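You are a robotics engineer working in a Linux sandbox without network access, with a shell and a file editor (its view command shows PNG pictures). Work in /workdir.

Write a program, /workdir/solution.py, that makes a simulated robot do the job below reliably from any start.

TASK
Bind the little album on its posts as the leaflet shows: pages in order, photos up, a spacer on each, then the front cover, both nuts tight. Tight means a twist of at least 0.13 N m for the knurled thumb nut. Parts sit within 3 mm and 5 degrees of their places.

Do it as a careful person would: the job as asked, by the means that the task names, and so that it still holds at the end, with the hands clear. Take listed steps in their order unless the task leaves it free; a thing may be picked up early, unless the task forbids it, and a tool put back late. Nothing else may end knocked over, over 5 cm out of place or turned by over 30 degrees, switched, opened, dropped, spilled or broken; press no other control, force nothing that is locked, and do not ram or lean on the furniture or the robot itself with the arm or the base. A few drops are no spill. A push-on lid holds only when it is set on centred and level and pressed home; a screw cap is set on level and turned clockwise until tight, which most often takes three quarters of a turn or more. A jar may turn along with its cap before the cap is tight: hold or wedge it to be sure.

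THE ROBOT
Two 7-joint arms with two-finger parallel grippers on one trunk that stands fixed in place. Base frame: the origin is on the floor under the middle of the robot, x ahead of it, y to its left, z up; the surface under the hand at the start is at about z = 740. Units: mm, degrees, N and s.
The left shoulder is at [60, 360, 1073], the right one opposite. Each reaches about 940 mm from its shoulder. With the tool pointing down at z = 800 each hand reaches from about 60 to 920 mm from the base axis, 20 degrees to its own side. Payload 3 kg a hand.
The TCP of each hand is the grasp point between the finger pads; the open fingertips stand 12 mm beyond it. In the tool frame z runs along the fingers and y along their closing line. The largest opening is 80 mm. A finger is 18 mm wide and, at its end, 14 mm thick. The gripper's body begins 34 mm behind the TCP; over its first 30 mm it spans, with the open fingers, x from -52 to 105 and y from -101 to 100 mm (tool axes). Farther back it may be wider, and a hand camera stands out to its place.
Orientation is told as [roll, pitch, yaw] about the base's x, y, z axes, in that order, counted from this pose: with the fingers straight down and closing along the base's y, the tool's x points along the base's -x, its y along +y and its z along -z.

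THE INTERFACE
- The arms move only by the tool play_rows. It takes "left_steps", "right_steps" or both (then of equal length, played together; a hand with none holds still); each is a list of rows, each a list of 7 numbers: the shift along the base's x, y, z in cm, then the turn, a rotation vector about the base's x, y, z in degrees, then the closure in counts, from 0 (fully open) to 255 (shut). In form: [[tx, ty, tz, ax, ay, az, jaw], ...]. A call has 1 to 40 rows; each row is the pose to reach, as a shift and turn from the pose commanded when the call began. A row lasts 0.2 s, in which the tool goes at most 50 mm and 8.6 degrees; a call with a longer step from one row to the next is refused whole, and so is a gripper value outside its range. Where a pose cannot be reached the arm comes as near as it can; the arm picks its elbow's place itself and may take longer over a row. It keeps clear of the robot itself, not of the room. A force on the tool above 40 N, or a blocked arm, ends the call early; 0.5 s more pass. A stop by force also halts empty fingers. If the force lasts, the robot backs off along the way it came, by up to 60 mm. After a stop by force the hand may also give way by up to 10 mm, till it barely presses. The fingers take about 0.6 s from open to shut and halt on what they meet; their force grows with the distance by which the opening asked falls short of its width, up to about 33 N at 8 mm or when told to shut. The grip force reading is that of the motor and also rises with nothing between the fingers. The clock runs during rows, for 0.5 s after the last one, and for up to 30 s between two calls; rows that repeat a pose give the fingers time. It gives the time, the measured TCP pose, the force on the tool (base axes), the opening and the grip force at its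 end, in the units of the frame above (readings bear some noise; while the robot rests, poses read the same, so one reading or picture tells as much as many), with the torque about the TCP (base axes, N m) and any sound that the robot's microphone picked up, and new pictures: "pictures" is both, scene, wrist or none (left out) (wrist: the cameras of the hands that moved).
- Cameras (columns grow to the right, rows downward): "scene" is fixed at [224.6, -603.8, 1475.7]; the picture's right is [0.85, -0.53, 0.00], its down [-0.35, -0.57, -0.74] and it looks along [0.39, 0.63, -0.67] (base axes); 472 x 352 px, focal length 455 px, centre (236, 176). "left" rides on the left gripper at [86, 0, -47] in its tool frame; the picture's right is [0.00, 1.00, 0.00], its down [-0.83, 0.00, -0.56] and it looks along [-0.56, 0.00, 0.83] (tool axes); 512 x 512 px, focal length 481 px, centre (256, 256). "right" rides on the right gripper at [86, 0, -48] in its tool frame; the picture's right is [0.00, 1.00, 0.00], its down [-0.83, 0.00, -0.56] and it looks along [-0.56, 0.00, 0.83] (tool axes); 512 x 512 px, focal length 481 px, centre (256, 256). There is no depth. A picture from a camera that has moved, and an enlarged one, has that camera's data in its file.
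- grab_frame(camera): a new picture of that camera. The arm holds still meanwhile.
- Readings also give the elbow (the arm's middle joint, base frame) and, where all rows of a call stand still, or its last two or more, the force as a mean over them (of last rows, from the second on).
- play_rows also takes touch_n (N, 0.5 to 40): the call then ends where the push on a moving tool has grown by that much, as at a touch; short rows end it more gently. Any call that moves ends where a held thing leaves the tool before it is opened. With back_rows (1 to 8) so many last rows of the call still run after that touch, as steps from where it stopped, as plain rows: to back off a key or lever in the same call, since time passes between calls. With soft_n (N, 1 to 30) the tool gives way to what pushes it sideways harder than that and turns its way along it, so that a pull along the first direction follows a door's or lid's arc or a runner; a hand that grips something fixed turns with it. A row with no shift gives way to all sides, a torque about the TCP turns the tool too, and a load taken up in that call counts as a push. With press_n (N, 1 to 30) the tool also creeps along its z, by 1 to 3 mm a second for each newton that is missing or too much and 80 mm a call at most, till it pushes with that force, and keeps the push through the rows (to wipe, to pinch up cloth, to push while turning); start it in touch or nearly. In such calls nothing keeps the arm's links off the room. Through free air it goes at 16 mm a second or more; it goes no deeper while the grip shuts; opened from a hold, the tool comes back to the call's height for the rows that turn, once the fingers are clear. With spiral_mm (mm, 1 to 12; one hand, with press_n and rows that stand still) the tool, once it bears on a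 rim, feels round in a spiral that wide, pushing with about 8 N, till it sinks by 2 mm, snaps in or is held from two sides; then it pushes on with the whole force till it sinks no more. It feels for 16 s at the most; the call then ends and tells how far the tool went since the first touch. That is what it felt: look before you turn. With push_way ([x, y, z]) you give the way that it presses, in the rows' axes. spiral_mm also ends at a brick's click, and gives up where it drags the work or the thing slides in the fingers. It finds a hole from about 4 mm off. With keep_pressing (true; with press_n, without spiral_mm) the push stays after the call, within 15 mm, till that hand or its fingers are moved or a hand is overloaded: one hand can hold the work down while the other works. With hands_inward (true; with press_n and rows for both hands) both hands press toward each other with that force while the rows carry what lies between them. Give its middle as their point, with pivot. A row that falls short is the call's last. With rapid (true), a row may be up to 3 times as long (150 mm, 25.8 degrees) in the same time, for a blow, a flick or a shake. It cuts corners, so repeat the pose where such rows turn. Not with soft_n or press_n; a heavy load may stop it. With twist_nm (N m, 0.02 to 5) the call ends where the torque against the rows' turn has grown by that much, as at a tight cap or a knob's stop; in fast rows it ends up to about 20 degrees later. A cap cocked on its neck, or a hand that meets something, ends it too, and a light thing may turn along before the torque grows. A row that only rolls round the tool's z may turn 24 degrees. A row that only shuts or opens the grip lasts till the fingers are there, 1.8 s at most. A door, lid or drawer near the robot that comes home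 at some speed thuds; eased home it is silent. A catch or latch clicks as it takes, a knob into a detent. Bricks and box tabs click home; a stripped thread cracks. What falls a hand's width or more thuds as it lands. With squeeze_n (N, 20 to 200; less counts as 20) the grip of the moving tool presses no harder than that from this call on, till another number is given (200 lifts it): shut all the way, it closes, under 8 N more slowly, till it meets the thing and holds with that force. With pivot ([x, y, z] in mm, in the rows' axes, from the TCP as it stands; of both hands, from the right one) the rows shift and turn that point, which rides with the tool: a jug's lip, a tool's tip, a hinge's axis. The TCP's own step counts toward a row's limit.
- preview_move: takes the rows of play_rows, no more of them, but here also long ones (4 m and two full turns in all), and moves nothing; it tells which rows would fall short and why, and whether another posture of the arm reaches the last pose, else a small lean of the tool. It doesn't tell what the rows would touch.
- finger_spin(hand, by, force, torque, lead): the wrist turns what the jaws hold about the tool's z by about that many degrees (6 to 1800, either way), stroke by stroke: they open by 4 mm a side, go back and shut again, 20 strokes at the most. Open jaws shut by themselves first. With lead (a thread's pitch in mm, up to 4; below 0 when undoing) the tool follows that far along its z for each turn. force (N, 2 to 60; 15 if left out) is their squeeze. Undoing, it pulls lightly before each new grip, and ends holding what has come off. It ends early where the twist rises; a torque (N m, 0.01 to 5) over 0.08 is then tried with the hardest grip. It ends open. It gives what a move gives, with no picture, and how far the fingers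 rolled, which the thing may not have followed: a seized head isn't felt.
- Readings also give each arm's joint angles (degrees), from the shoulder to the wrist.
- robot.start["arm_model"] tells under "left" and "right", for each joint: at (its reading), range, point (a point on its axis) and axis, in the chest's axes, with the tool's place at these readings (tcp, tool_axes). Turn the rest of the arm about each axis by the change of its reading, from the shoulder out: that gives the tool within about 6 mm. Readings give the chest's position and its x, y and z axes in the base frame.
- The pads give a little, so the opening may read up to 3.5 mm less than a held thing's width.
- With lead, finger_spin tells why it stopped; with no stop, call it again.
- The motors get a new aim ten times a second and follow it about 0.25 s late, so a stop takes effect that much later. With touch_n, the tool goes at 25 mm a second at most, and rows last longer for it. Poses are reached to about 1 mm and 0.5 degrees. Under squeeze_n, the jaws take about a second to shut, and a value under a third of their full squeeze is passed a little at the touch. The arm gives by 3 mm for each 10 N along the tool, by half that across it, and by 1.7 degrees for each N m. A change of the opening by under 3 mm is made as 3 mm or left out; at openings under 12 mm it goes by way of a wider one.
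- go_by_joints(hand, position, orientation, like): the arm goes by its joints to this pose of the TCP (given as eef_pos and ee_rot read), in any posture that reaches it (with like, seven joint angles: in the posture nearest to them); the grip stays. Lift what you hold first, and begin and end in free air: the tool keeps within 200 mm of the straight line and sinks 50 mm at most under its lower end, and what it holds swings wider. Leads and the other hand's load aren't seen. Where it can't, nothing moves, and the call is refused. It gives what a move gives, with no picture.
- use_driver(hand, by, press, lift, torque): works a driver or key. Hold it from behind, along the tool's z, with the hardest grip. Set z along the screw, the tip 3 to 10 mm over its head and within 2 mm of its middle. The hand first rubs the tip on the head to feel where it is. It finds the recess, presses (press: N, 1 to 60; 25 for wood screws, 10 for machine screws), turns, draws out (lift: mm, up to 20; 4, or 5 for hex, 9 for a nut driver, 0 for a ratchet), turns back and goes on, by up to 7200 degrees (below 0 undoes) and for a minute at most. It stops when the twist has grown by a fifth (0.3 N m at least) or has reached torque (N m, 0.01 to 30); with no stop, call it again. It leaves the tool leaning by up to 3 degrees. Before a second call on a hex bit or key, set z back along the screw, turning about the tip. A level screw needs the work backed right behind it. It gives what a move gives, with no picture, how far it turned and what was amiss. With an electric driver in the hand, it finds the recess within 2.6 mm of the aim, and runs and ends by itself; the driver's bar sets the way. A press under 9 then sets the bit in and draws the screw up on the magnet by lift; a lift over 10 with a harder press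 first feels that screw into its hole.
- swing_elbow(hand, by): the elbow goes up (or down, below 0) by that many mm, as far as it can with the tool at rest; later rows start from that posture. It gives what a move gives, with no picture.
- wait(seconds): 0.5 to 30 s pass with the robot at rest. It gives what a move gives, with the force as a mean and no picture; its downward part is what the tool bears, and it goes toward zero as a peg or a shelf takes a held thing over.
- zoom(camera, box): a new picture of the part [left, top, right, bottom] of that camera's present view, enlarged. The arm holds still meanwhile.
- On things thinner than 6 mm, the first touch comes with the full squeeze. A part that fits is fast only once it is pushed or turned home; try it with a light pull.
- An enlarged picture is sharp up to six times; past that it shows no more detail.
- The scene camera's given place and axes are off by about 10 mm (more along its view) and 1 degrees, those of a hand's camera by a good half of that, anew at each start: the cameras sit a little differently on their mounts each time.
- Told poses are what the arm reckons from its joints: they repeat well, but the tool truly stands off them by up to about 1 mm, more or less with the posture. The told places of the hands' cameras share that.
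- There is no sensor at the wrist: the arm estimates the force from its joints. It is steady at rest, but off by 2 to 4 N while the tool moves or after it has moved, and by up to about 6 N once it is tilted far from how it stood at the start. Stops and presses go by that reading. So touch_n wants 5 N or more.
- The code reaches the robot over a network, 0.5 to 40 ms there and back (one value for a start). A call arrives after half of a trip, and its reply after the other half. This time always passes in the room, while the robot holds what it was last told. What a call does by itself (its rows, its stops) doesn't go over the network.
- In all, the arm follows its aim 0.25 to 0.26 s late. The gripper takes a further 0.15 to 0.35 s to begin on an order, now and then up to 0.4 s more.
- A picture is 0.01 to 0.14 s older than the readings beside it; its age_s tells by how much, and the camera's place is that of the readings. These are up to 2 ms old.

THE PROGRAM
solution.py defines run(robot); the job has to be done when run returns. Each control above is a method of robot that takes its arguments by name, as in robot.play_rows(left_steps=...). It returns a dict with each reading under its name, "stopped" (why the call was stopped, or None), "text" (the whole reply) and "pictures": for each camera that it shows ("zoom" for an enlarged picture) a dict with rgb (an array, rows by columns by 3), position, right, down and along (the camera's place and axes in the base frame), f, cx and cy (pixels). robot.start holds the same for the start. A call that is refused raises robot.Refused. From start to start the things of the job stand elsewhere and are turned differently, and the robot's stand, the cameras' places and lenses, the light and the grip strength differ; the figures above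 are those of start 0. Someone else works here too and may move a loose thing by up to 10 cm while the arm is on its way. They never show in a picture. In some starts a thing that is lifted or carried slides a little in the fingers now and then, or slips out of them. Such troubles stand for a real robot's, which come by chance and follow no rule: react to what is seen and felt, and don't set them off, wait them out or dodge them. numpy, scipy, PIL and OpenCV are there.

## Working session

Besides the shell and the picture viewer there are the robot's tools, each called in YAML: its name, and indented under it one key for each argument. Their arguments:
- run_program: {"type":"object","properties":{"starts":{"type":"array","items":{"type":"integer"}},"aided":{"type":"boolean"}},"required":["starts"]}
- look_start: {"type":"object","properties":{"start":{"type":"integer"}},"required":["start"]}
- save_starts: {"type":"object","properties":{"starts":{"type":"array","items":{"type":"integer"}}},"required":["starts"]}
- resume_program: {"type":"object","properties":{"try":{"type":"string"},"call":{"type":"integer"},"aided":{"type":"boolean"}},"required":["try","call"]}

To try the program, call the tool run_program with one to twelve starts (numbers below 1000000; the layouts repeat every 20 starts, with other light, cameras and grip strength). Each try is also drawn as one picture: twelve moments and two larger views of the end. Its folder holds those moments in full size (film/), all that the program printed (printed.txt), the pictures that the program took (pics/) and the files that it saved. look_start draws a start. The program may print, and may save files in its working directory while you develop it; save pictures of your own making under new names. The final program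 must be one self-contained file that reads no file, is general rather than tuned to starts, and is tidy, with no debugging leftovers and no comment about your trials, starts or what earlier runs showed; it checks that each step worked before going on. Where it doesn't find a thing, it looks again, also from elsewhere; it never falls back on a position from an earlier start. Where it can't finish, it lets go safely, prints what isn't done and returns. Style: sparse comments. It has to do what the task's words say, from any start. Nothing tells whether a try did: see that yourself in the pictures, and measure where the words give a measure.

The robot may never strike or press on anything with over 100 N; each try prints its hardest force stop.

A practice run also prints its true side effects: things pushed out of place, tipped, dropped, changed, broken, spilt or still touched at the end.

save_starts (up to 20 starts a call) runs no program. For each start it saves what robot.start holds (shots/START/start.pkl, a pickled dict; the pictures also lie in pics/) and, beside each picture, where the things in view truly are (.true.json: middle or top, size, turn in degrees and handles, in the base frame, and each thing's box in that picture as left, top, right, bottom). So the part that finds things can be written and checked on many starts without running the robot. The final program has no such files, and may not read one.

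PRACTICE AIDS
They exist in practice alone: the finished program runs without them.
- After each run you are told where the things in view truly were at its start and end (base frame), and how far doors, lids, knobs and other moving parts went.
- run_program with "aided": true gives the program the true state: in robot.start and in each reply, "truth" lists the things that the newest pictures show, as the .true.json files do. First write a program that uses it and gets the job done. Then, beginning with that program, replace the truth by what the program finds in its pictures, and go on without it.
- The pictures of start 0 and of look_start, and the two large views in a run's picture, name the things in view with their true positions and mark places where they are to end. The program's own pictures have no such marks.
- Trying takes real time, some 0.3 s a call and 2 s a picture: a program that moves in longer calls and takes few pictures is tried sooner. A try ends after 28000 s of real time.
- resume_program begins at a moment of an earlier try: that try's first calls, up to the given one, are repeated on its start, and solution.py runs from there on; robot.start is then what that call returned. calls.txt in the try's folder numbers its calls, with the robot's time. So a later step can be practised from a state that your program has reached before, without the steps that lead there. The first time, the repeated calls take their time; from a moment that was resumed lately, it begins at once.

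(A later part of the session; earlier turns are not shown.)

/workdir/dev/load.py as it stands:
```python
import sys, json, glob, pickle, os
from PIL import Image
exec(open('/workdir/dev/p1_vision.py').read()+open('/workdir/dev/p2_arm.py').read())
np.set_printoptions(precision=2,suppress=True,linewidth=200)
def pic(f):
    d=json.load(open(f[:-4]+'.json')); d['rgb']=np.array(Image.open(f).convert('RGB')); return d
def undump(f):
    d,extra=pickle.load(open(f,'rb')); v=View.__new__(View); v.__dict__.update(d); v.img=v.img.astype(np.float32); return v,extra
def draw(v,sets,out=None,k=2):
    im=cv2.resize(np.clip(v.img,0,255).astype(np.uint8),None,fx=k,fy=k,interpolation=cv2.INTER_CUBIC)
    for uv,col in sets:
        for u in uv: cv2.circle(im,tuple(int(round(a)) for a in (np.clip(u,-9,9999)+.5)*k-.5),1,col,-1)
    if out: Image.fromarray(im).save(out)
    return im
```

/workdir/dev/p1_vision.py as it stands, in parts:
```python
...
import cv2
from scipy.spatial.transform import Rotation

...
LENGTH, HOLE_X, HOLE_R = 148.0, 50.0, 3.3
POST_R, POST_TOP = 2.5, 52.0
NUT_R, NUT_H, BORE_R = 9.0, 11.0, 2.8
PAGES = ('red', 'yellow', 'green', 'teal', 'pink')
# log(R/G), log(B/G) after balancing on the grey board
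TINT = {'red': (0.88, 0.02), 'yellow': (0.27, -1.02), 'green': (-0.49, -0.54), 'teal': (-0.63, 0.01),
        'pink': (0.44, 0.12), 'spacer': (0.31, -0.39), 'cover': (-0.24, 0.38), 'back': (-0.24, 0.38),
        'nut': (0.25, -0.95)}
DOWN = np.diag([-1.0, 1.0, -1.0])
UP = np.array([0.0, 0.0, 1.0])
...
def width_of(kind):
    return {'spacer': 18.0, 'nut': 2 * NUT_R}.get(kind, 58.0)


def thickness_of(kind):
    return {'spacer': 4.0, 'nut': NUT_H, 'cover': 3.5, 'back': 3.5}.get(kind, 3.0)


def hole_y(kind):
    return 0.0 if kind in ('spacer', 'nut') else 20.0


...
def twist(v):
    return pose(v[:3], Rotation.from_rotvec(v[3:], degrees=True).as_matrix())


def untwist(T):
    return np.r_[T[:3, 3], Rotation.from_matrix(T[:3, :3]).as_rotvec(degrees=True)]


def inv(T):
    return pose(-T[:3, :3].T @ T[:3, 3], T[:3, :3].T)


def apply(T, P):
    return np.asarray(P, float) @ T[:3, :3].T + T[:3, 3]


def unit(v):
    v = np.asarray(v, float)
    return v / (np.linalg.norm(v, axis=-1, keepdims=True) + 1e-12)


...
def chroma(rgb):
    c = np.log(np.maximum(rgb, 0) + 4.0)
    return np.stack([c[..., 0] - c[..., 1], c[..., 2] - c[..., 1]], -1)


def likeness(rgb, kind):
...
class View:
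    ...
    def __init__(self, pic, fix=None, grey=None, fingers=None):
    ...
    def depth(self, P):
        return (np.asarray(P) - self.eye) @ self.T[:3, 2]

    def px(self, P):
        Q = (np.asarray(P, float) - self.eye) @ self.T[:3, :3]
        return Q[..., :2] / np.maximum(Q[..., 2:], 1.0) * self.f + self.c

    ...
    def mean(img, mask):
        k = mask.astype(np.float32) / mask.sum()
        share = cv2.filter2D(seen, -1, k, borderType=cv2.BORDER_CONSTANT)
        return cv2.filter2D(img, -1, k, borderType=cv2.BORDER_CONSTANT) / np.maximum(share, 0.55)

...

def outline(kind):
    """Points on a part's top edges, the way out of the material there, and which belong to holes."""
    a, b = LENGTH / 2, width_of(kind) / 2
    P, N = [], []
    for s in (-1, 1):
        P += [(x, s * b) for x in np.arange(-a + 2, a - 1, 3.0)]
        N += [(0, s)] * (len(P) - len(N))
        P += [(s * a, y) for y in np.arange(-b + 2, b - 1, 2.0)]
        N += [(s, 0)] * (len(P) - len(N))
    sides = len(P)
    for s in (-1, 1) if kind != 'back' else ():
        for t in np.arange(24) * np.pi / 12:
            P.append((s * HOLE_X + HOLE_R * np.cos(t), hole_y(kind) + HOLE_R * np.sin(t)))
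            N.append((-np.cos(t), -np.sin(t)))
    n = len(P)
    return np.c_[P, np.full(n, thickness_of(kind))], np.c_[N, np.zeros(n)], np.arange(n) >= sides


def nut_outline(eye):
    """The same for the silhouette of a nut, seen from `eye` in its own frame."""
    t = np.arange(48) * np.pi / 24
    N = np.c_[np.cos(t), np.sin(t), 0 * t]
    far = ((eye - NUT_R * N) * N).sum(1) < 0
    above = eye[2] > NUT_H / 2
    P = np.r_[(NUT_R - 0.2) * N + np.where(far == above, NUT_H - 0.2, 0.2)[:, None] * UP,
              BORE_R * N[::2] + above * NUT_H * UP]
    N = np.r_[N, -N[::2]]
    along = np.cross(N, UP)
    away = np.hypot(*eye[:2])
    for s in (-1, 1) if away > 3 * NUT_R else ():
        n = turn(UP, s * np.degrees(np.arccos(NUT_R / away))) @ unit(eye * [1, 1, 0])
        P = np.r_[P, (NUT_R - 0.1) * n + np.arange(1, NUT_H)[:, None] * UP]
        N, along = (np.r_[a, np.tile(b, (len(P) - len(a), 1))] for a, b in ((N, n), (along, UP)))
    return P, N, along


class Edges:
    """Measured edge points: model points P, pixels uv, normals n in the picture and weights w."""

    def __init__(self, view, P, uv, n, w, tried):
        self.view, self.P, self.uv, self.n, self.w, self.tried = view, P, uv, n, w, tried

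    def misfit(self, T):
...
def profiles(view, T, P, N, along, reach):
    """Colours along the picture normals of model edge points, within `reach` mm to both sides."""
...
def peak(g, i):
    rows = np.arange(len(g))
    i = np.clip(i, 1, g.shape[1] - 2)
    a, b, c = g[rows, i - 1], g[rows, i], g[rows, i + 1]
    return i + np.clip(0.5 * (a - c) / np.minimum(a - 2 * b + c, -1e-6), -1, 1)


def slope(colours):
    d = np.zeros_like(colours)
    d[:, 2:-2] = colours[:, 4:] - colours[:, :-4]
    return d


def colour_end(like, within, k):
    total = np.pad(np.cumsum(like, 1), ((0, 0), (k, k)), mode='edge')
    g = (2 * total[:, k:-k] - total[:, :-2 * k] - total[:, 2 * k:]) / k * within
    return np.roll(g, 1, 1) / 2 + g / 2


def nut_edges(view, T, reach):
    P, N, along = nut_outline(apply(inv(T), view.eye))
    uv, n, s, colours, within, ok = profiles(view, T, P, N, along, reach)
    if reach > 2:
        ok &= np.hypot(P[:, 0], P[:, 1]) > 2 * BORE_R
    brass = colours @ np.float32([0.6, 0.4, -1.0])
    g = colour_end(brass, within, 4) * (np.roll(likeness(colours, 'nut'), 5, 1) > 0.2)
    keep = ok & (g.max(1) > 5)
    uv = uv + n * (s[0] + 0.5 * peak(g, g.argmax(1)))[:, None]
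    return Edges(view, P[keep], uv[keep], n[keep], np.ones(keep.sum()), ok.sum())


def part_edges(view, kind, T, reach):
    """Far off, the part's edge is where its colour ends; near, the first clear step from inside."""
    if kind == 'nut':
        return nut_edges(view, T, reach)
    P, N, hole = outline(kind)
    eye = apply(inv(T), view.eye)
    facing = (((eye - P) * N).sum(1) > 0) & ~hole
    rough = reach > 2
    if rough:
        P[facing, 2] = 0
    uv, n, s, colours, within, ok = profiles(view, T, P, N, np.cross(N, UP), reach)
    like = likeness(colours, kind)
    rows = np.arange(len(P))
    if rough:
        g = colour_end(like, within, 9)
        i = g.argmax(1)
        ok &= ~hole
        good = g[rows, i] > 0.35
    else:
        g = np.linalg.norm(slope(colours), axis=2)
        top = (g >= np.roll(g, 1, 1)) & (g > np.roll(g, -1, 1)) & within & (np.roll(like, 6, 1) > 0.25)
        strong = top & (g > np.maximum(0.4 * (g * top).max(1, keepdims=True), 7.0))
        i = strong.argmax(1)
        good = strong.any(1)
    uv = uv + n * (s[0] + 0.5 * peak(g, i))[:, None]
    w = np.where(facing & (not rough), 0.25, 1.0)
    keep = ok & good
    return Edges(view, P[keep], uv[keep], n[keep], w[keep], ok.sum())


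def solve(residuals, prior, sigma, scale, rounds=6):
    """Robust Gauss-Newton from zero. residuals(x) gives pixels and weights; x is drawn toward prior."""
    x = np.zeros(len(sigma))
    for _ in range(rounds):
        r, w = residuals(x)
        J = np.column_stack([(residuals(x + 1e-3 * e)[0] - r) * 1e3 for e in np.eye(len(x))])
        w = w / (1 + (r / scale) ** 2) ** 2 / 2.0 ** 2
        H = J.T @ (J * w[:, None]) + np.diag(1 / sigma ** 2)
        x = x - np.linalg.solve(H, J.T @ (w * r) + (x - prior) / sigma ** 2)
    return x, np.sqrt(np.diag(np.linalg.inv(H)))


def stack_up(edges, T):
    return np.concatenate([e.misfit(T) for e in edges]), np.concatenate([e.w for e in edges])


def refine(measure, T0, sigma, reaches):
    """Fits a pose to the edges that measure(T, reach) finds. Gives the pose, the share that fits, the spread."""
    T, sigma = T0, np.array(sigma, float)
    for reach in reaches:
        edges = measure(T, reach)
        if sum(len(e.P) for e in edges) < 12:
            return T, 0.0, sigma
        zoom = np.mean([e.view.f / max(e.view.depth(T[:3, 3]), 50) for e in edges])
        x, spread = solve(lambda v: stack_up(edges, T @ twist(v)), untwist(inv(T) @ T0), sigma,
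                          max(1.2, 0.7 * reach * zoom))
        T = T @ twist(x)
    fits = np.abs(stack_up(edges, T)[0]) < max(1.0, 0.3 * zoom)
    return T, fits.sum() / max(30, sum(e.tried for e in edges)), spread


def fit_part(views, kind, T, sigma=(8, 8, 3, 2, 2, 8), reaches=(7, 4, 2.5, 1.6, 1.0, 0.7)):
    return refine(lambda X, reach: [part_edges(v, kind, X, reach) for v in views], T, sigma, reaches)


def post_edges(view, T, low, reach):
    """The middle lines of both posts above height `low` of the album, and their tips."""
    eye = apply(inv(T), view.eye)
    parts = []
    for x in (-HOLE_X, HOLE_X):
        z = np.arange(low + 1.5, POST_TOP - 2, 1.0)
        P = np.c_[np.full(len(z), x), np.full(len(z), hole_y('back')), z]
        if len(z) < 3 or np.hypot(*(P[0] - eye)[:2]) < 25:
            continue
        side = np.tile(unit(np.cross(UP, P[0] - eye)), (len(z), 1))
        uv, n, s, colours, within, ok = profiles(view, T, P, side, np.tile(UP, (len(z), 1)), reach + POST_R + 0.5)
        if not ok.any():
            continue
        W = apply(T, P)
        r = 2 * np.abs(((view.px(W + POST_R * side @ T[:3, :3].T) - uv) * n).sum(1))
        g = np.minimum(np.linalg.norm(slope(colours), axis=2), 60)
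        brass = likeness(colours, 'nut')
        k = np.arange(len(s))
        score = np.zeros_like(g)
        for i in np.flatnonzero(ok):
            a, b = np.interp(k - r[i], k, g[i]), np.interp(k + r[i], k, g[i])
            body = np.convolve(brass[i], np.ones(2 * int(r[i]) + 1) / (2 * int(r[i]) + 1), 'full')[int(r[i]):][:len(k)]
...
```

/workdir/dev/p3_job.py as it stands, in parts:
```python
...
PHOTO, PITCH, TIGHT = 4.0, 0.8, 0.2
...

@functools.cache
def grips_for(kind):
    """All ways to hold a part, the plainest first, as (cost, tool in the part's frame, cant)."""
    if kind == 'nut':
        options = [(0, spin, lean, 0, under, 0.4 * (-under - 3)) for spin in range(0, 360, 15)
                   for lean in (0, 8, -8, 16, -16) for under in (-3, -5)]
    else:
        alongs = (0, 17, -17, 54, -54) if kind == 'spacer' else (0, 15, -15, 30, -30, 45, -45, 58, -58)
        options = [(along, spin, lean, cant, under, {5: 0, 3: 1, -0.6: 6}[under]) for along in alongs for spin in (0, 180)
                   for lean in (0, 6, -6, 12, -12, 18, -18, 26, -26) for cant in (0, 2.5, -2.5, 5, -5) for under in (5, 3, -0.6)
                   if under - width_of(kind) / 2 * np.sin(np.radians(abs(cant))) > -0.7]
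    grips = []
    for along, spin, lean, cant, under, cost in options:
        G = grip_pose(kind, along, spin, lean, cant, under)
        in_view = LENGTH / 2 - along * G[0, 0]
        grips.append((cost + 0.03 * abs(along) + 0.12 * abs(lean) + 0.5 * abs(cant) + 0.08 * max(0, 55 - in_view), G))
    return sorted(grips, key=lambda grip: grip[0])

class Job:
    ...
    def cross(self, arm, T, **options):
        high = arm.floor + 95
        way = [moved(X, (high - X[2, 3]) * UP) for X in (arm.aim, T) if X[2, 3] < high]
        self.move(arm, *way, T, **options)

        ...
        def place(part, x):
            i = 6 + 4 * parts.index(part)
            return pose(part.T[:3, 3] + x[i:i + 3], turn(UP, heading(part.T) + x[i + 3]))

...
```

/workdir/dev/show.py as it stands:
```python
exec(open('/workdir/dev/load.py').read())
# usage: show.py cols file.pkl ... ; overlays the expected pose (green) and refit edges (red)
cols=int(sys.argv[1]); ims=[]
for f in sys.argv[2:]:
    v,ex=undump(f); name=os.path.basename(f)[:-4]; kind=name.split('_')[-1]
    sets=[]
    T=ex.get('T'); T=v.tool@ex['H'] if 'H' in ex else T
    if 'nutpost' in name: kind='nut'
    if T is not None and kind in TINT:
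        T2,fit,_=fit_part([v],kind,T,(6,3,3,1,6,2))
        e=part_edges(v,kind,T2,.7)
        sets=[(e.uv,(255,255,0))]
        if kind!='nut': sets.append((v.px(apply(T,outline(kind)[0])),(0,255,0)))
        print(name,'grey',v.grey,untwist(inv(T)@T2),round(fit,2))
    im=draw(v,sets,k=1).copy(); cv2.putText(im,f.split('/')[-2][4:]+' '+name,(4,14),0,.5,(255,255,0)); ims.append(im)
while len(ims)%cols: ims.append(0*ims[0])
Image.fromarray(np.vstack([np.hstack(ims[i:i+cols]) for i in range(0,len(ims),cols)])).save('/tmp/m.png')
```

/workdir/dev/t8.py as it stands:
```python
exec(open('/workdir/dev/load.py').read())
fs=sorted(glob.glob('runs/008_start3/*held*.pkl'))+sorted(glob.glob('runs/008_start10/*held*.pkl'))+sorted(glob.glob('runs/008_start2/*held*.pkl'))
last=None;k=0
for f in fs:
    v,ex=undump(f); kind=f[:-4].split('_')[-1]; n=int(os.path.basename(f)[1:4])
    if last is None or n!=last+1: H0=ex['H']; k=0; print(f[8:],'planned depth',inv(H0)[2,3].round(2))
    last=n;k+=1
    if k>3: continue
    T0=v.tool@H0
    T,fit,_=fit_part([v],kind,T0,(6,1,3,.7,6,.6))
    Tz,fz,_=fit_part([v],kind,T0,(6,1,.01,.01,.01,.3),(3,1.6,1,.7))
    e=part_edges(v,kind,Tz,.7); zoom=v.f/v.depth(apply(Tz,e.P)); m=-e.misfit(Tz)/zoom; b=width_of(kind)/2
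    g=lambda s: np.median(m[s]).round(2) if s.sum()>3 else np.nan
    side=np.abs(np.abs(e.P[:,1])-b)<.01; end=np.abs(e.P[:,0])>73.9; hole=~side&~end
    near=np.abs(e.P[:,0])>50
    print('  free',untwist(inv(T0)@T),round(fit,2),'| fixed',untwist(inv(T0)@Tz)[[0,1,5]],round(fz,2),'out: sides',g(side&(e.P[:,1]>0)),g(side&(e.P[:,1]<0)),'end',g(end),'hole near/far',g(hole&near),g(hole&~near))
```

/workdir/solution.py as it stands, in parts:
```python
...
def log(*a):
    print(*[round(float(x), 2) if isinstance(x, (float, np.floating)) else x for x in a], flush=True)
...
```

View /tmp/m.png

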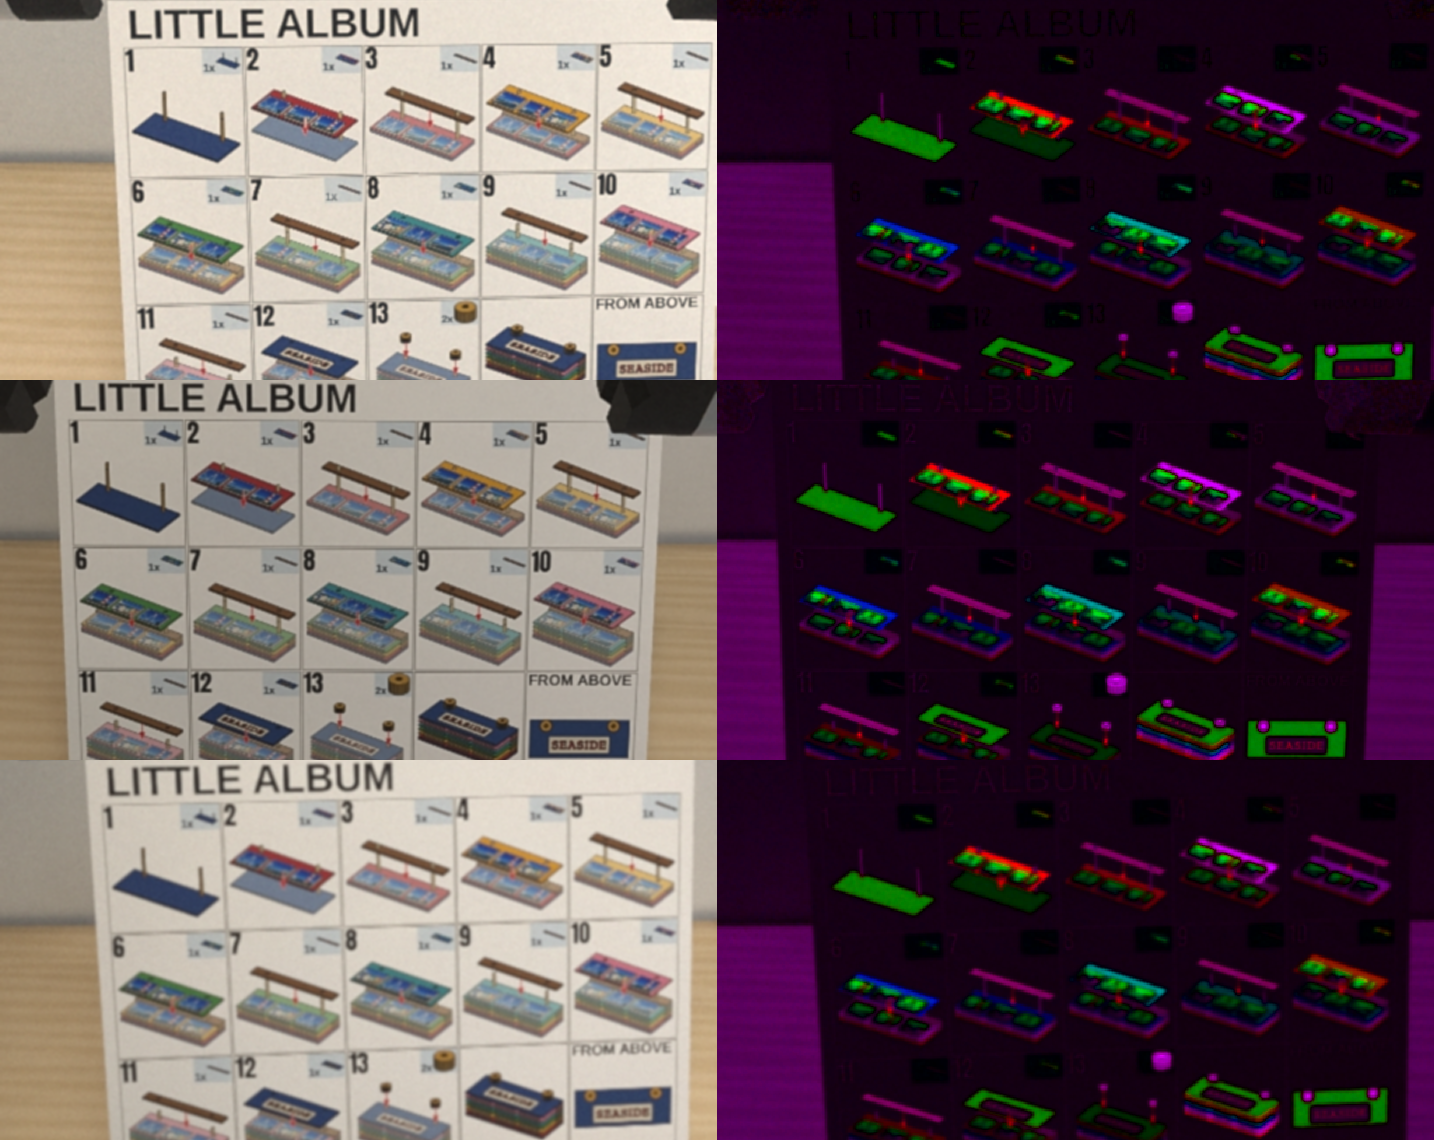

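```bash
cd /workdir; python3 - <<'E'
s=open('dev/p1_vision.py').read()
a=s.index('def outline(kind):'); b=s.index('def nut_outline')
s=s[:a]+'''@functools.cache
def outline(kind):
    """Points on a part's top edges and the way out of the material there; which are on holes, which on photos."""
    a, b, top = LENGTH / 2, width_of(kind) / 2, thickness_of(kind)
    rows = []
    for s in (-1, 1):
        rows += [(x, s * b, top, 0, s, 0) for x in np.arange(-a + 2, a - 1, 3.0)]
        rows += [(s * a, y, top, s, 0, 0) for y in np.arange(-b + 2, b - 1, 2.0)]
        for t in np.arange(24) * np.pi / 12 if kind != 'back' else ():
            rows.append((s * HOLE_X + HOLE_R * np.cos(t), hole_y(kind) + HOLE_R * np.sin(t), top, -np.cos(t), -np.sin(t), 1))
        for middle in (-48, 0, 48) if kind in PAGES else ():
            rows += [(middle + x, -9.5 + s * 16.5, top + PHOTO, 0, s, 2) for x in np.arange(-18, 19, 4.0)]
    rows = np.array(rows)
    return rows[:, :3], rows[:, 3:] * [1, 1, 0], rows[:, 5] == 1, rows[:, 5] == 2


'''+s[b:]
s=s.replace("PAGES = (","PHOTO = 4.0\nPAGES = (",1)
a=s.index('def part_edges'); b=s.index('def solve')
s=s[:a]+'''def part_edges(view, kind, T, reach):
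    """Far off, the part's edge is where its colour ends; near, the first clear step from inside."""
    if kind == 'nut':
        return nut_edges(view, T, reach)
    P, N, hole, photo = outline(kind)
    eye = apply(inv(T), view.eye)
    facing = (((eye - P) * N).sum(1) > 0) & ~hole
    rough = reach > 2
    if rough:
        P = np.where(facing[:, None], P * [1, 1, 0], P)
    uv, n, s, colours, within, ok = profiles(view, T, P, N, np.cross(N, UP), reach)
    like = likeness(colours, kind)
    if rough:
        g = colour_end(like, within, 9)
        i = g.argmax(1)
        ok &= ~hole & ~photo
        good = g.max(1) > 0.35
    else:
        light = colours[photo].min(2)
        like[photo] = light > 0.7 * light.max(1, keepdims=True)
        g = np.linalg.norm(slope(colours), axis=2)
        g[photo] *= slope(light) < 0
        top = (g >= np.roll(g, 1, 1)) & (g > np.roll(g, -1, 1)) & within & (np.roll(like, 5, 1) > 0.25)
        strong = top & (g > np.maximum(0.4 * (g * top).max(1, keepdims=True), 7.0))
        i = strong.argmax(1)
        good = strong.any(1)
        zoom = view.f / np.maximum(view.depth(apply(T, P)), 20)
        ok &= ~photo | (~facing & (zoom > 3))
        if kind in PAGES:
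            bare = 3 - PHOTO * (eye[1] + 26) / max(eye[2] - 7, 1)
            ok &= photo | (P[:, 1] > -28.9) | (np.abs(P[:, 0]) > 70) | (bare * zoom > 6) | (zoom <= 3)
    uv = uv + n * (s[0] + 0.5 * peak(g, i))[:, None]
    edges = Edges(view, P, uv, n, np.where(facing & (not rough), 0.25, 1.0), ok, good)
    edges.lengthwise = np.abs(N[ok, 0]) > 0.45
    return edges


'''+s[b:]
s=s.replace('''    def __init__(self, view, P, uv, n, w, tried):
        self.view, self.P, self.uv, self.n, self.w, self.tried = view, P, uv, n, w, tried
''','''    def __init__(self, view, P, uv, n, w, tried, found):
        self.view, self.found = view, found[tried]
        self.P, self.uv, self.n, self.w = (a[tried & found] for a in (P, uv, n, w))
        self.lengthwise = np.zeros(len(self.found), bool)
''')
s=s.replace('''    keep = ok & (g.max(1) > 5)
    uv = uv + n * (s[0] + 0.5 * peak(g, g.argmax(1)))[:, None]
    return Edges(view, P[keep], uv[keep], n[keep], np.ones(keep.sum()), ok.sum())
''','''    uv = uv + n * (s[0] + 0.5 * peak(g, g.argmax(1)))[:, None]
    return Edges(view, P, uv, n, np.ones(len(P)), ok, g.max(1) > 5)
''')
a=s.index('def refine'); 
s=s[:a]+'''def refine(measure, T0, sigma, reaches):
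    """Fits a pose to the edges that measure(T, reach) finds. Gives the pose and the share of edges that fit."""
    T, sigma = T0, np.array(sigma, float)
    for reach in reaches:
        edges = measure(T, reach)
        zoom = np.mean([e.view.f / max(e.view.depth(T[:3, 3]), 50) for e in edges])
        if sum(len(e.P) for e in edges) >= 12:
            T = T @ twist(solve(lambda v: stack_up(edges, T @ twist(v)), untwist(inv(T) @ T0), sigma,
                                max(1.2, 0.7 * reach * zoom))[0])
    fits = np.concatenate([e.found for e in edges])
    fits[fits.copy()] = np.abs(stack_up(edges, T)[0]) < max(1.0, 0.3 * zoom)
    lengthwise = np.concatenate([e.lengthwise for e in edges])
    share = fits.sum() / max(30, len(fits))
    return T, min(share, 0.25 + fits[lengthwise].mean()) if lengthwise.any() else share


def fit_part(views, kind, T, sigma=(8, 8, 3, 2, 2, 8), reaches=(7, 4, 2.5, 1.6, 1.0, 0.7), nudges=()):
    """Fits a part's pose from a guess, and from nudged guesses as long as the fit is poor."""
    best = T, 0.0
    for nudge in (np.zeros(6), *nudges):
        fit = refine(lambda X, reach: [part_edges(v, kind, X, reach) for v in views], T @ twist(np.array(nudge, float)),
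                     sigma, reaches)
        if fit[1] > best[1] + 0.03:
            best = fit
        if best[1] > 0.75:
            break
    return best


def post_edges(view, T, low, reach):
    """The middle lines of both posts above height `low` of the album."""
    P = np.array([(x, hole_y('back'), z) for x in (-HOLE_X, HOLE_X) for z in np.arange(low + 1.5, POST_TOP - 2, 0.7)])
    side = unit(np.cross(UP, P - apply(inv(T), view.eye)))
    uv, n, s, colours, within, ok = profiles(view, T, P, side, np.tile(UP, (len(P), 1)), reach + POST_R + 0.5)
    r = 2 * np.abs(((view.px(apply(T, P + POST_R * side)) - uv) * n).sum(1))
    g = np.minimum(np.linalg.norm(slope(colours), axis=2), 60) * within
    brass = likeness(colours, 'nut')
    k = np.arange(len(s))
    score = np.zeros_like(g)
    for i in np.flatnonzero(ok):
        a, b = np.interp(k - r[i], k, g[i]), np.interp(k + r[i], k, g[i])
        score[i] = (np.sqrt(a * b) + 0.15 * (a + b)) * uniform_filter1d(brass[i], 2 * int(r[i]) + 1)
    uv = uv + n * (s[0] + 0.5 * peak(score, score.argmax(1)))[:, None]
    return Edges(view, P, uv, n, np.ones(len(P)), ok, score.max(1) > 6)


def page_order(view, foot):
    """The pages in the order of the leaflet's steps. A step shows its new page, with its photos, in full colour."""
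    uv = np.stack(np.meshgrid(*[np.arange(n) for n in view.size]), -1)
    ray = np.dstack([(uv - view.c) / view.f, np.ones(uv.shape[:2])]) @ view.T[:3, :3].T
    across, high = ray[..., 1] / ray[..., 0], ray[..., 2] / ray[..., 0]
    free = (view.eye[2] + high * (foot[0] - view.eye[0]) > foot[2]) & (view.free > 0)
    c = chroma(view.img) + [-0.05, 0.1]

    def glow(tint, spread):
        along = np.maximum(c @ unit(tint), 0)
        off = np.linalg.norm(c - along[..., None] * unit(tint), axis=2) / (along + 1e-3)
        full = np.minimum(along / np.linalg.norm(tint), 1) ** 3 * np.exp(-(off / spread) ** 2)
        return cv2.GaussianBlur((full * free).astype(np.float32), (0, 0), 11)

    photos = glow((-0.7, 0.55), 0.35)
    places = {}
    for kind in PAGES:
        score = np.sqrt(glow(TINT[kind], 0.22) * photos)
        for _, _, at in places.values():
            score[np.linalg.norm(uv - at, axis=2) < 50] = 0
        i = np.unravel_index(score.argmax(), score.shape)
        log('  leaflet', kind, score.max(), score[np.linalg.norm(uv - uv[i], axis=2) > 45].max(), high[i])
        if score.max() < max(0.015, 1.3 * score[np.linalg.norm(uv - uv[i], axis=2) > 45].max()):
            return None
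        places[kind] = across[i], np.arctan(high[i]), uv[i]
    heights = np.sort([place[1] for place in places.values()])
    split = heights[np.diff(heights).argmax()]
    return sorted(PAGES, key=lambda kind: (places[kind][1] <= split, -places[kind][0]))
'''
s=s.replace("from scipy.spatial","from scipy.ndimage import uniform_filter1d\nfrom scipy.spatial")
open('dev/p1_vision.py','w').write(s)
s=open('dev/load.py').read()
s=s.replace("def pic(f):","def log(*a): print(*[round(float(x), 3) if isinstance(x, (float, np.floating)) else x for x in a])\ndef pic(f):")
open('dev/load.py','w').write(s)
s=open('dev/show.py').read().replace("T2,fit,_=","T2,fit=")
open('dev/show.py','w').write(s)
s=open('dev/t8.py').read().replace("T,fit,_=","T,fit=").replace("Tz,fz,_=","Tz,fz=")
s=s.replace("    e=part_edges(v,kind,Tz,.7)","    Tz=T; e=part_edges(v,kind,Tz,.7)").replace("hole=~side&~end","ph=e.P[:,2]>6; hole=~side&~end&~ph").replace("'| fixed',untwist(inv(T0)@Tz)[[0,1,5]],round(fz,2),","").replace("'hole near/far',g(hole&near),g(hole&~near)","'hole',g(hole),'photo',g(ph&(e.P[:,1]>0)),g(ph&(e.P[:,1]<0))").replace("    if k>3: continue","    if k>3 or kind=='spacer': continue")
open('dev/t8.py','w').write(s)
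E
python3 dev/t8.py | grep -v spacer; cat > dev/t9.py <<'E'
exec(open('/workdir/dev/load.py').read())
for f in sorted(sum([glob.glob(f'runs/{r}_*/*leaflet.pkl') for r in sys.argv[1:]],[])):
    v,ex=undump(f); print(f,page_order(v,ex['album'][:3,3]+[210,0,0]))
E
python3 dev/t9.py 008
```

```text
_start3/v011_held_red.pkl planned depth 7.05
  free [ 0.2  -0.72  0.82 -0.8   0.18 -0.19] 0.92 out: sides -0.05 -0.04 end 0.02 hole -0.06 photo 0.09 0.26
  free [-0.03 -0.55 -0.19 -1.24 -0.79 -0.3 ] 0.76 out: sides -0.05 -0.02 end -0.11 hole -0.12 photo 0.07 0.37
  free [-0.11 -0.53 -0.35 -1.17 -0.97 -0.35] 0.72 out: sides -0.04 -0.03 end -0.05 hole -0.17 photo 0.09 0.34
_start3/v024_held_yellow.pkl planned depth 7.3
  free [ 0.22 -0.12  0.54 -0.39 -0.14 -0.06] 0.95 out: sides -0.01 nan end -0.03 hole -0.08 photo 0.02 -0.0
  free [ 0.   -0.48  1.14 -0.11 -1.   -0.49] 0.67 out: sides -0.05 nan end 0.3 hole -0.02 photo 0.07 -0.04
  free [ 0.08 -0.26  0.64 -0.11 -0.45 -0.24] 0.68 out: sides -0.04 nan end 0.49 hole -0.04 photo 0.06 -0.01
_start3/v042_held_green.pkl planned depth 8.08
  free [ 0.63 -0.32  0.54 -0.62 -0.01  0.07] 0.95 out: sides -0.01 nan end -0.04 hole -0.11 photo 0.01 0.02
  free [ 0.45 -0.36  0.57 -0.51 -0.09  0.04] 0.69 out: sides -0.01 nan end -0.05 hole -0.07 photo 0.03 0.0
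  free [ 0.03 -0.71  1.   -0.26 -0.54 -0.32] 0.48 out: sides -0.05 nan end 0.29 hole -0.02 photo 0.1 -0.02
_start3/v059_held_teal.pkl planned depth 6.8
  free [ 0.16 -0.62  0.39 -0.46  0.16  0.05] 0.93 out: sides -0.06 -0.06 end -0.0 hole -0.05 photo 0.04 0.2
  free [ 0.05 -0.55 -4.02  0.1  -0.27  0.35] 0.76 out: sides -0.02 -0.06 end -0.29 hole -0.08 photo 0.02 0.26
  free [ 0.19 -0.55 -3.96  0.4  -0.41  0.38] 0.68 out: sides -0.0 -0.07 end 0.01 hole -0.16 photo 0.03 0.23
_start3/v074_held_pink.pkl planned depth 6.74
  free [ 2.01  3.24 -3.33  0.04 -1.7  -0.7 ] 0.34 out: sides 0.02 nan end -0.02 hole 0.04 photo nan -0.08
  free [ 0.95  3.22 -3.18 -0.08 -1.56 -0.63] 0.37 out: sides -0.03 nan end 0.0 hole 0.17 photo nan -0.21
  free [-0.99  0.38  0.4   0.64  0.04 -0.08] 0.63 out: sides -0.01 nan end -0.0 hole 0.27 photo -0.04 -0.02
_start10/v011_held_red.pkl planned depth 7.04
  free [ 0.12 -0.61  0.43 -0.8   0.15 -0.06] 0.84 out: sides -0.06 -0.05 end -0.04 hole -0.1 photo 0.05 0.2
  free [ 0.56 -0.73  0.59 -0.87  0.33 -0.11] 0.79 out: sides -0.24 -0.07 end 0.11 hole -0.08 photo 0.11 0.16
  free [ 0.58 -0.71  0.47 -1.12  0.32 -0.13] 0.77 out: sides -0.12 -0.05 end 0.06 hole 0.0 photo 0.1 0.18
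_start2/v012_held_red.pkl planned depth 7.01
  free [ 0.17 -0.49  0.3  -0.44 -0.02 -0.07] 0.97 out: sides -0.02 nan end nan hole -0.09 photo 0.01 0.01
  leaflet red 0.037 0.011 -0.466
  leaflet yellow 0.025 0.005 -0.45
  leaflet green 0.035 0.013 -0.732
  leaflet teal 0.047 0.011 -0.711
  leaflet pink 0.032 0.016 -0.704
runs/008_start10/v004_leaflet.pkl ['red', 'yellow', 'green', 'teal', 'pink']
  leaflet red 0.041 0.01 -0.458
  leaflet yellow 0.026 0.006 -0.446
  leaflet green 0.036 0.013 -0.705
  leaflet teal 0.044 0.012 -0.702
  leaflet pink 0.036 0.015 -0.704
runs/008_start2/v004_leaflet.pkl ['red', 'yellow', 'green', 'teal', 'pink']
  leaflet red 0.021 0.006 -0.453
  leaflet yellow 0.011 0.003 -0.434
runs/008_start3/v004_leaflet.pkl None
```

```bash
cd /workdir; sed -i 's/max(0.015, 1.3/max(0.004, 1.3/' dev/p1_vision.py; python3 dev/show.py 3 runs/008_start3/v02[45]_held*.pkl runs/008_start3/v044*.pkl runs/008_start3/v07[45]*.pkl runs/008_start3/v012*.pkl
```

```text
v024_held_yellow grey [ 0.32 -0.19] [ 0.23 -0.13  0.55 -0.42 -0.17 -0.07] 0.95
v025_held_yellow grey [ 0.29 -0.14] [-0.28 -0.57  1.07 -0.15 -1.21 -0.68] 0.72
v044_held_green grey [ 0.28 -0.13] [ 0.84  0.3  -0.19  0.03 -1.13 -0.36] 0.56
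v074_held_pink grey [ 0.31 -0.16] [ 1.95  3.38 -3.62 -0.26 -1.32 -0.7 ] 0.33
v075_held_pink grey [ 0.29 -0.13] [ 1.22  3.26 -4.72 -0.2  -0.9  -0.37] 0.39
v012_held_red grey [0.06 0.  ] [-0.3   0.15 -0.53 -1.07 -0.56  0.02] 0.76
```

View /tmp/m.png

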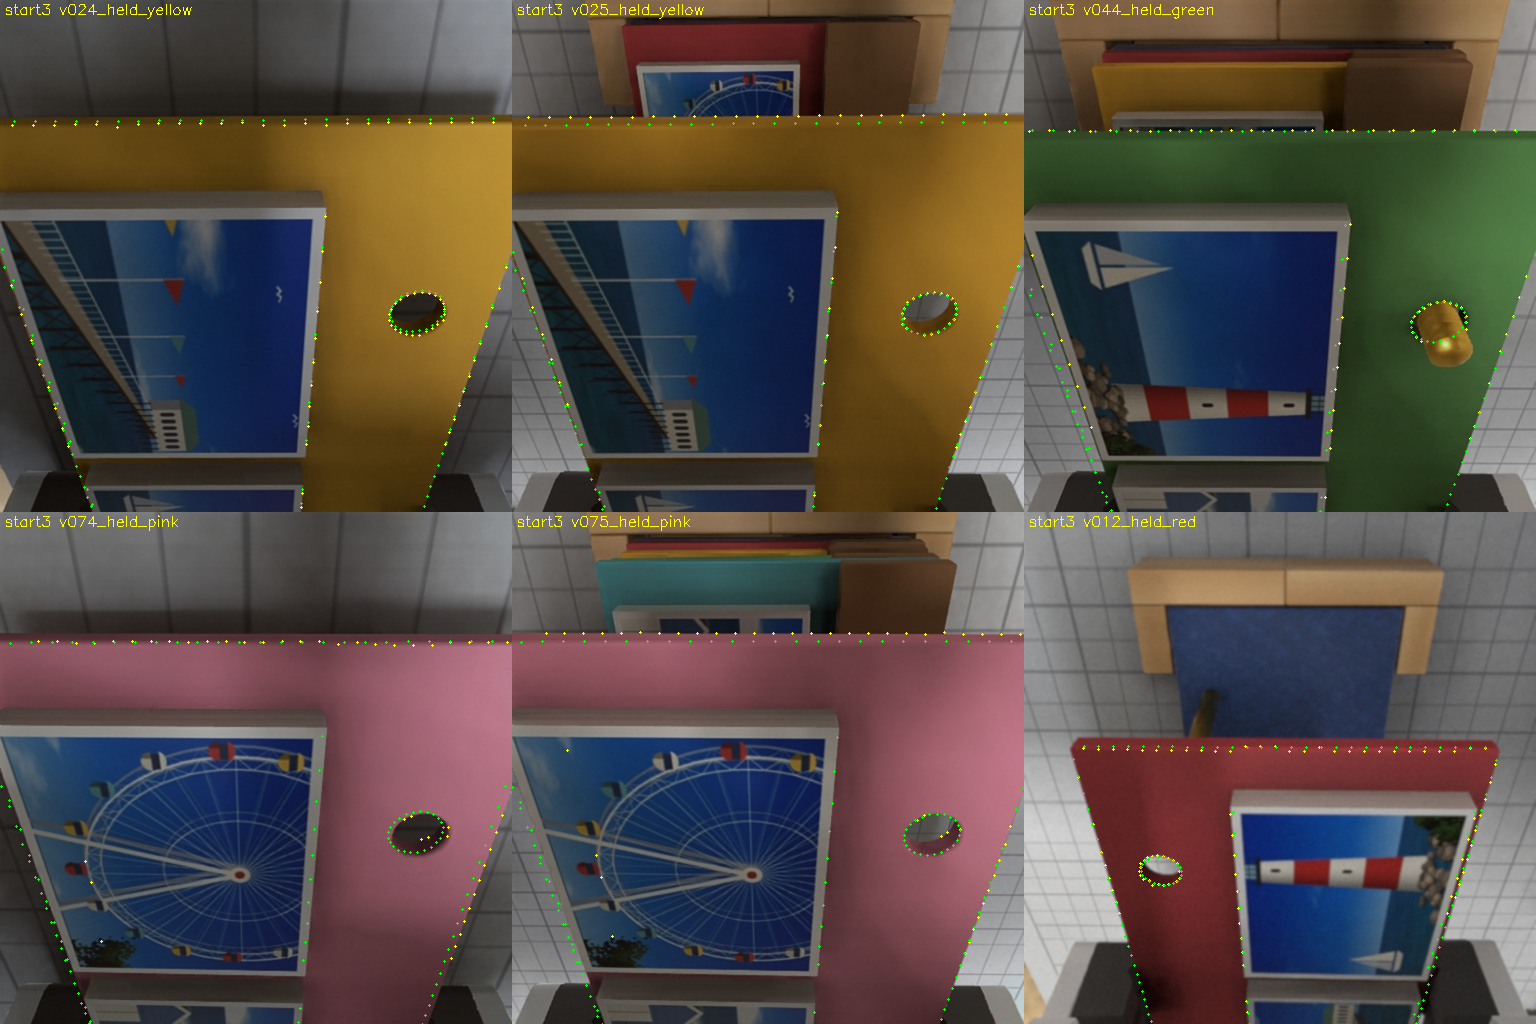

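```bash
cd /workdir; python3 - <<'E'
s=open('dev/p1_vision.py').read()
a=s.index('def part_edges'); b=s.index('def solve')
s=s[:a]+'''def part_edges(view, kind, T, reach):
    """Far off, the part's edge is where its colour ends; near, a clear step at or before that place."""
    if kind == 'nut':
        return nut_edges(view, T, reach)
    P, N, hole, photo = outline(kind)
    eye = apply(inv(T), view.eye)
    facing = (((eye - P) * N).sum(1) > 0) & ~hole
    P = np.where((facing & ~photo)[:, None], P * [1, 1, 0] + 0.3 * UP, P)
    uv, n, s, colours, within, ok = profiles(view, T, P, N, np.cross(N, UP), reach)
    zoom = view.f / np.maximum(view.depth(apply(T, P)), 20)
    ok &= ~photo | (~facing & (zoom > 3))
    if kind in PAGES:
        bare = 3 - PHOTO * (eye[1] + 26) / max(eye[2] - 7, 1)
        ok &= (P[:, 1] > -28.9) | (np.abs(P[:, 0]) > 70) | (bare * zoom > 6) | (zoom <= 3)
    like = likeness(colours, kind)
    if reach > 2:
        like[photo] = 1 - like[photo]
        g = colour_end(like, within, 9)
        i = g.argmax(1)
        ok &= ~hole & ~(photo & (N[:, 1] < 0))
        good = g.max(1) > 0.35
    else:
        light = colours[photo].min(2)
        like[photo] = light > 0.7 * light.max(1, keepdims=True)
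        g = np.linalg.norm(slope(colours), axis=2)
        g[photo] *= slope(light) < 0
        top = (g >= np.roll(g, 1, 1)) & (g > np.roll(g, -1, 1)) & within & (np.roll(like, 5, 1) > 0.25)
        top[facing] &= (np.roll(like, -4, 1) < 0.8 * np.roll(like, 5, 1))[facing]
        strong = top & (g > np.maximum(0.4 * (g * top).max(1, keepdims=True), 7.0))
        i = np.where(facing, (g * strong).argmax(1), strong.argmax(1))
        good = strong.any(1)
    uv = uv + n * (s[0] + 0.5 * peak(g, i))[:, None]
    edges = Edges(view, P, uv, n, np.where(facing, 0.4, 1.0), ok, good)
    edges.lengthwise = np.abs(N[ok, 0]) > 0.45
    return edges


'''+s[b:]
a=s.index('def fit_part'); b=s.index('def post_edges')
s=s[:a]+'''def fit_part(views, kind, T, sigma, reaches=COARSE, nudges=()):
    """Fits a part's pose from a guess; while the fit is poor, also from nudged guesses with a coarse search."""
    best = T, 0.0
    for nudge, steps in [(np.zeros(6), reaches)] + [(np.array(v, float), COARSE) for v in nudges]:
        fit = refine(lambda X, reach: [part_edges(v, kind, X, reach) for v in views], T @ twist(nudge), sigma, steps)
        if fit[1] > best[1] + 0.03:
            best = fit
        if best[1] > 0.75:
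            break
    return best


'''+s[b:]
s=s.replace("DOWN = np","COARSE, FINE = (7, 4, 2.5, 1.6, 1.0, 0.7), (1.8, 1.2, 0.8, 0.6)\nDOWN = np",1)
open('dev/p1_vision.py','w').write(s)
s=open('dev/t8.py').read().replace("(6,1,3,.7,6,.6))","(6,1,3,.7,3,.3),FINE,[(0,)*6,(0,0,-5,0,0,0),(7,0,0,0,0,0),(-7,0,0,0,0,0)])").replace(" or kind=='spacer'","")
open('dev/t8.py','w').write(s)
E
python3 dev/t8.py
```

```text
_start3/v011_held_red.pkl planned depth 7.05
  free [ 0.03 -0.71  0.48 -0.95 -0.1  -0.17] 0.92 out: sides -0.03 -0.01 end -0.02 hole -0.09 photo 0.07 0.31
  free [ 0.08 -0.69  0.3  -1.29 -0.31 -0.15] 0.88 out: sides -0.06 0.0 end -0.01 hole -0.1 photo 0.06 0.36
  free [ 0.12 -0.72  0.29 -1.18 -0.37 -0.16] 0.81 out: sides -0.06 0.0 end 0.01 hole -0.11 photo 0.1 0.31
_start3/v017_held_spacer.pkl planned depth 6.6
  free [ 0.15  0.08  0.12 -0.02 -0.41  0.08] 0.98 out: sides 0.01 -0.0 end -0.04 hole -0.04 photo nan nan
  free [-0.06  0.03 -0.73  0.02  0.6   0.02] 0.89 out: sides -0.01 -0.01 end -0.02 hole -0.02 photo nan nan
  free [ 0.03  0.01 -0.01  0.05  0.03  0.07] 0.73 out: sides -0.0 -0.04 end 0.04 hole -0.14 photo nan nan
_start3/v024_held_yellow.pkl planned depth 7.3
  free [ 0.31 -0.08  0.48 -0.45 -0.09 -0.02] 0.99 out: sides 0.01 nan end -0.02 hole -0.08 photo 0.01 0.02
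  free [ 0.35 -0.02  0.27 -0.33 -0.03  0.01] 0.98 out: sides 0.0 nan end -0.01 hole -0.07 photo 0.0 0.02
  free [ 0.35 -0.03  0.27 -0.35 -0.04  0.01] 0.96 out: sides 0.01 nan end -0.02 hole -0.08 photo 0.0 0.02
_start3/v035_held_spacer.pkl planned depth 7.09
  free [-0.05  0.2  -0.03 -0.02 -0.15  0.11] 0.98 out: sides 0.01 0.0 end -0.04 hole -0.03 photo nan nan
  free [-0.17  0.19 -0.62  0.02  0.52  0.08] 0.91 out: sides 0.01 0.01 end -0.05 hole -0.03 photo nan nan
  free [-0.22  0.23 -0.41 -0.04  0.47  0.11] 0.77 out: sides -0.0 0.0 end -0.04 hole -0.08 photo nan nan
_start3/v042_held_green.pkl planned depth 8.08
  free [ 0.57 -0.37  0.65 -0.61 -0.14  0.02] 0.99 out: sides -0.02 nan end -0.02 hole -0.11 photo 0.02 0.02
  free [ 0.55 -0.33  0.47 -0.56  0.01  0.05] 0.98 out: sides -0.0 nan end -0.02 hole -0.08 photo 0.02 0.01
  free [ 0.54 -0.31  0.43 -0.56  0.06  0.08] 0.88 out: sides 0.01 nan end -0.01 hole -0.11 photo 0.02 0.02
_start3/v052_held_spacer.pkl planned depth 6.83
  free [-5.08  0.37  0.13 -0.01 -0.25  0.02] 0.99 out: sides -0.01 0.01 end 0.02 hole -0.01 photo nan nan
  free [-5.11  0.37 -1.22 -0.12 -0.67  0.09] 0.93 out: sides -0.02 -0.01 end 0.01 hole -0.05 photo nan nan
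  free [-5.11  0.33 -1.5  -0.03 -0.48  0.07] 0.79 out: sides 0.0 -0.01 end 0.01 hole -0.11 photo nan nan
_start3/v059_held_teal.pkl planned depth 6.8
  free [ 0.04 -0.57  0.23 -0.54  0.03  0.02] 0.89 out: sides -0.04 -0.03 end -0.03 hole -0.07 photo 0.01 0.24
  free [ 0.01 -0.51 -4.07  0.11 -0.3   0.31] 0.88 out: sides -0.03 -0.04 end -0.02 hole -0.09 photo 0.01 0.28
  free [ 0.07 -0.48 -4.06  0.35 -0.51  0.3 ] 0.8 out: sides 0.01 -0.06 end -0.02 hole -0.19 photo 0.01 0.24
_start3/v065_held_spacer.pkl planned depth 7.19
  free [ 0.35  0.52  0.23 -0.01  0.39 -0.  ] 0.98 out: sides 0.01 0.0 end -0.05 hole -0.02 photo nan nan
  free [ 0.31  0.52  0.06 -0.02  0.63 -0.02] 0.92 out: sides 0.0 0.01 end -0.06 hole -0.04 photo nan nan
  free [0.3  0.55 0.53 0.01 0.43 0.03] 0.81 out: sides -0.01 -0.01 end 0.01 hole -0.17 photo nan nan
_start3/v074_held_pink.pkl planned depth 6.74
  free [-0.07  0.4   0.57  0.51 -0.21 -0.  ] 1.0 out: sides 0.04 nan end -0.02 hole -0.07 photo -0.01 -0.0
  free [-0.02  0.45  0.62  0.6  -0.42 -0.  ] 0.91 out: sides 0.04 nan end -0.03 hole -0.06 photo -0.03 0.01
  free [-0.05  0.45  0.52  0.59 -0.24  0.02] 0.86 out: sides 0.06 nan end -0.01 hole -0.11 photo -0.01 -0.02
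_start3/v086_held_spacer.pkl planned depth 7.81
  free [-6.78  0.03 -0.3   0.03  0.05 -0.02] 0.94 out: sides -0.02 -0.02 end 0.02 hole -0.03 photo nan nan
  free [-6.82  0.06 -0.07  0.08 -0.13 -0.04] 0.86 out: sides -0.01 -0.01 end nan hole -0.11 photo nan nan
  free [-6.81  0.02 -0.01  0.01 -0.14 -0.08] 0.91 out: sides -0.02 -0.02 end 0.1 hole -0.05 photo nan nan
_start10/v011_held_red.pkl planned depth 7.04
  free [ 0.12 -0.61  0.46 -0.81  0.2  -0.05] 0.91 out: sides -0.06 -0.03 end -0.01 hole -0.09 photo 0.05 0.21
  free [ 0.17 -0.63  0.35 -1.32  0.26 -0.18] 0.85 out: sides -0.07 -0.03 end -0.01 hole -0.09 photo 0.06 0.23
  free [ 0.14 -0.66  0.43 -1.26  0.37 -0.17] 0.8 out: sides -0.05 -0.04 end 0.02 hole -0.08 photo 0.09 0.22
_start2/v012_held_red.pkl planned depth 7.01
  free [ 0.17 -0.5   0.3  -0.44 -0.01 -0.06] 0.97 out: sides -0.02 nan end nan hole -0.09 photo 0.02 0.02
```

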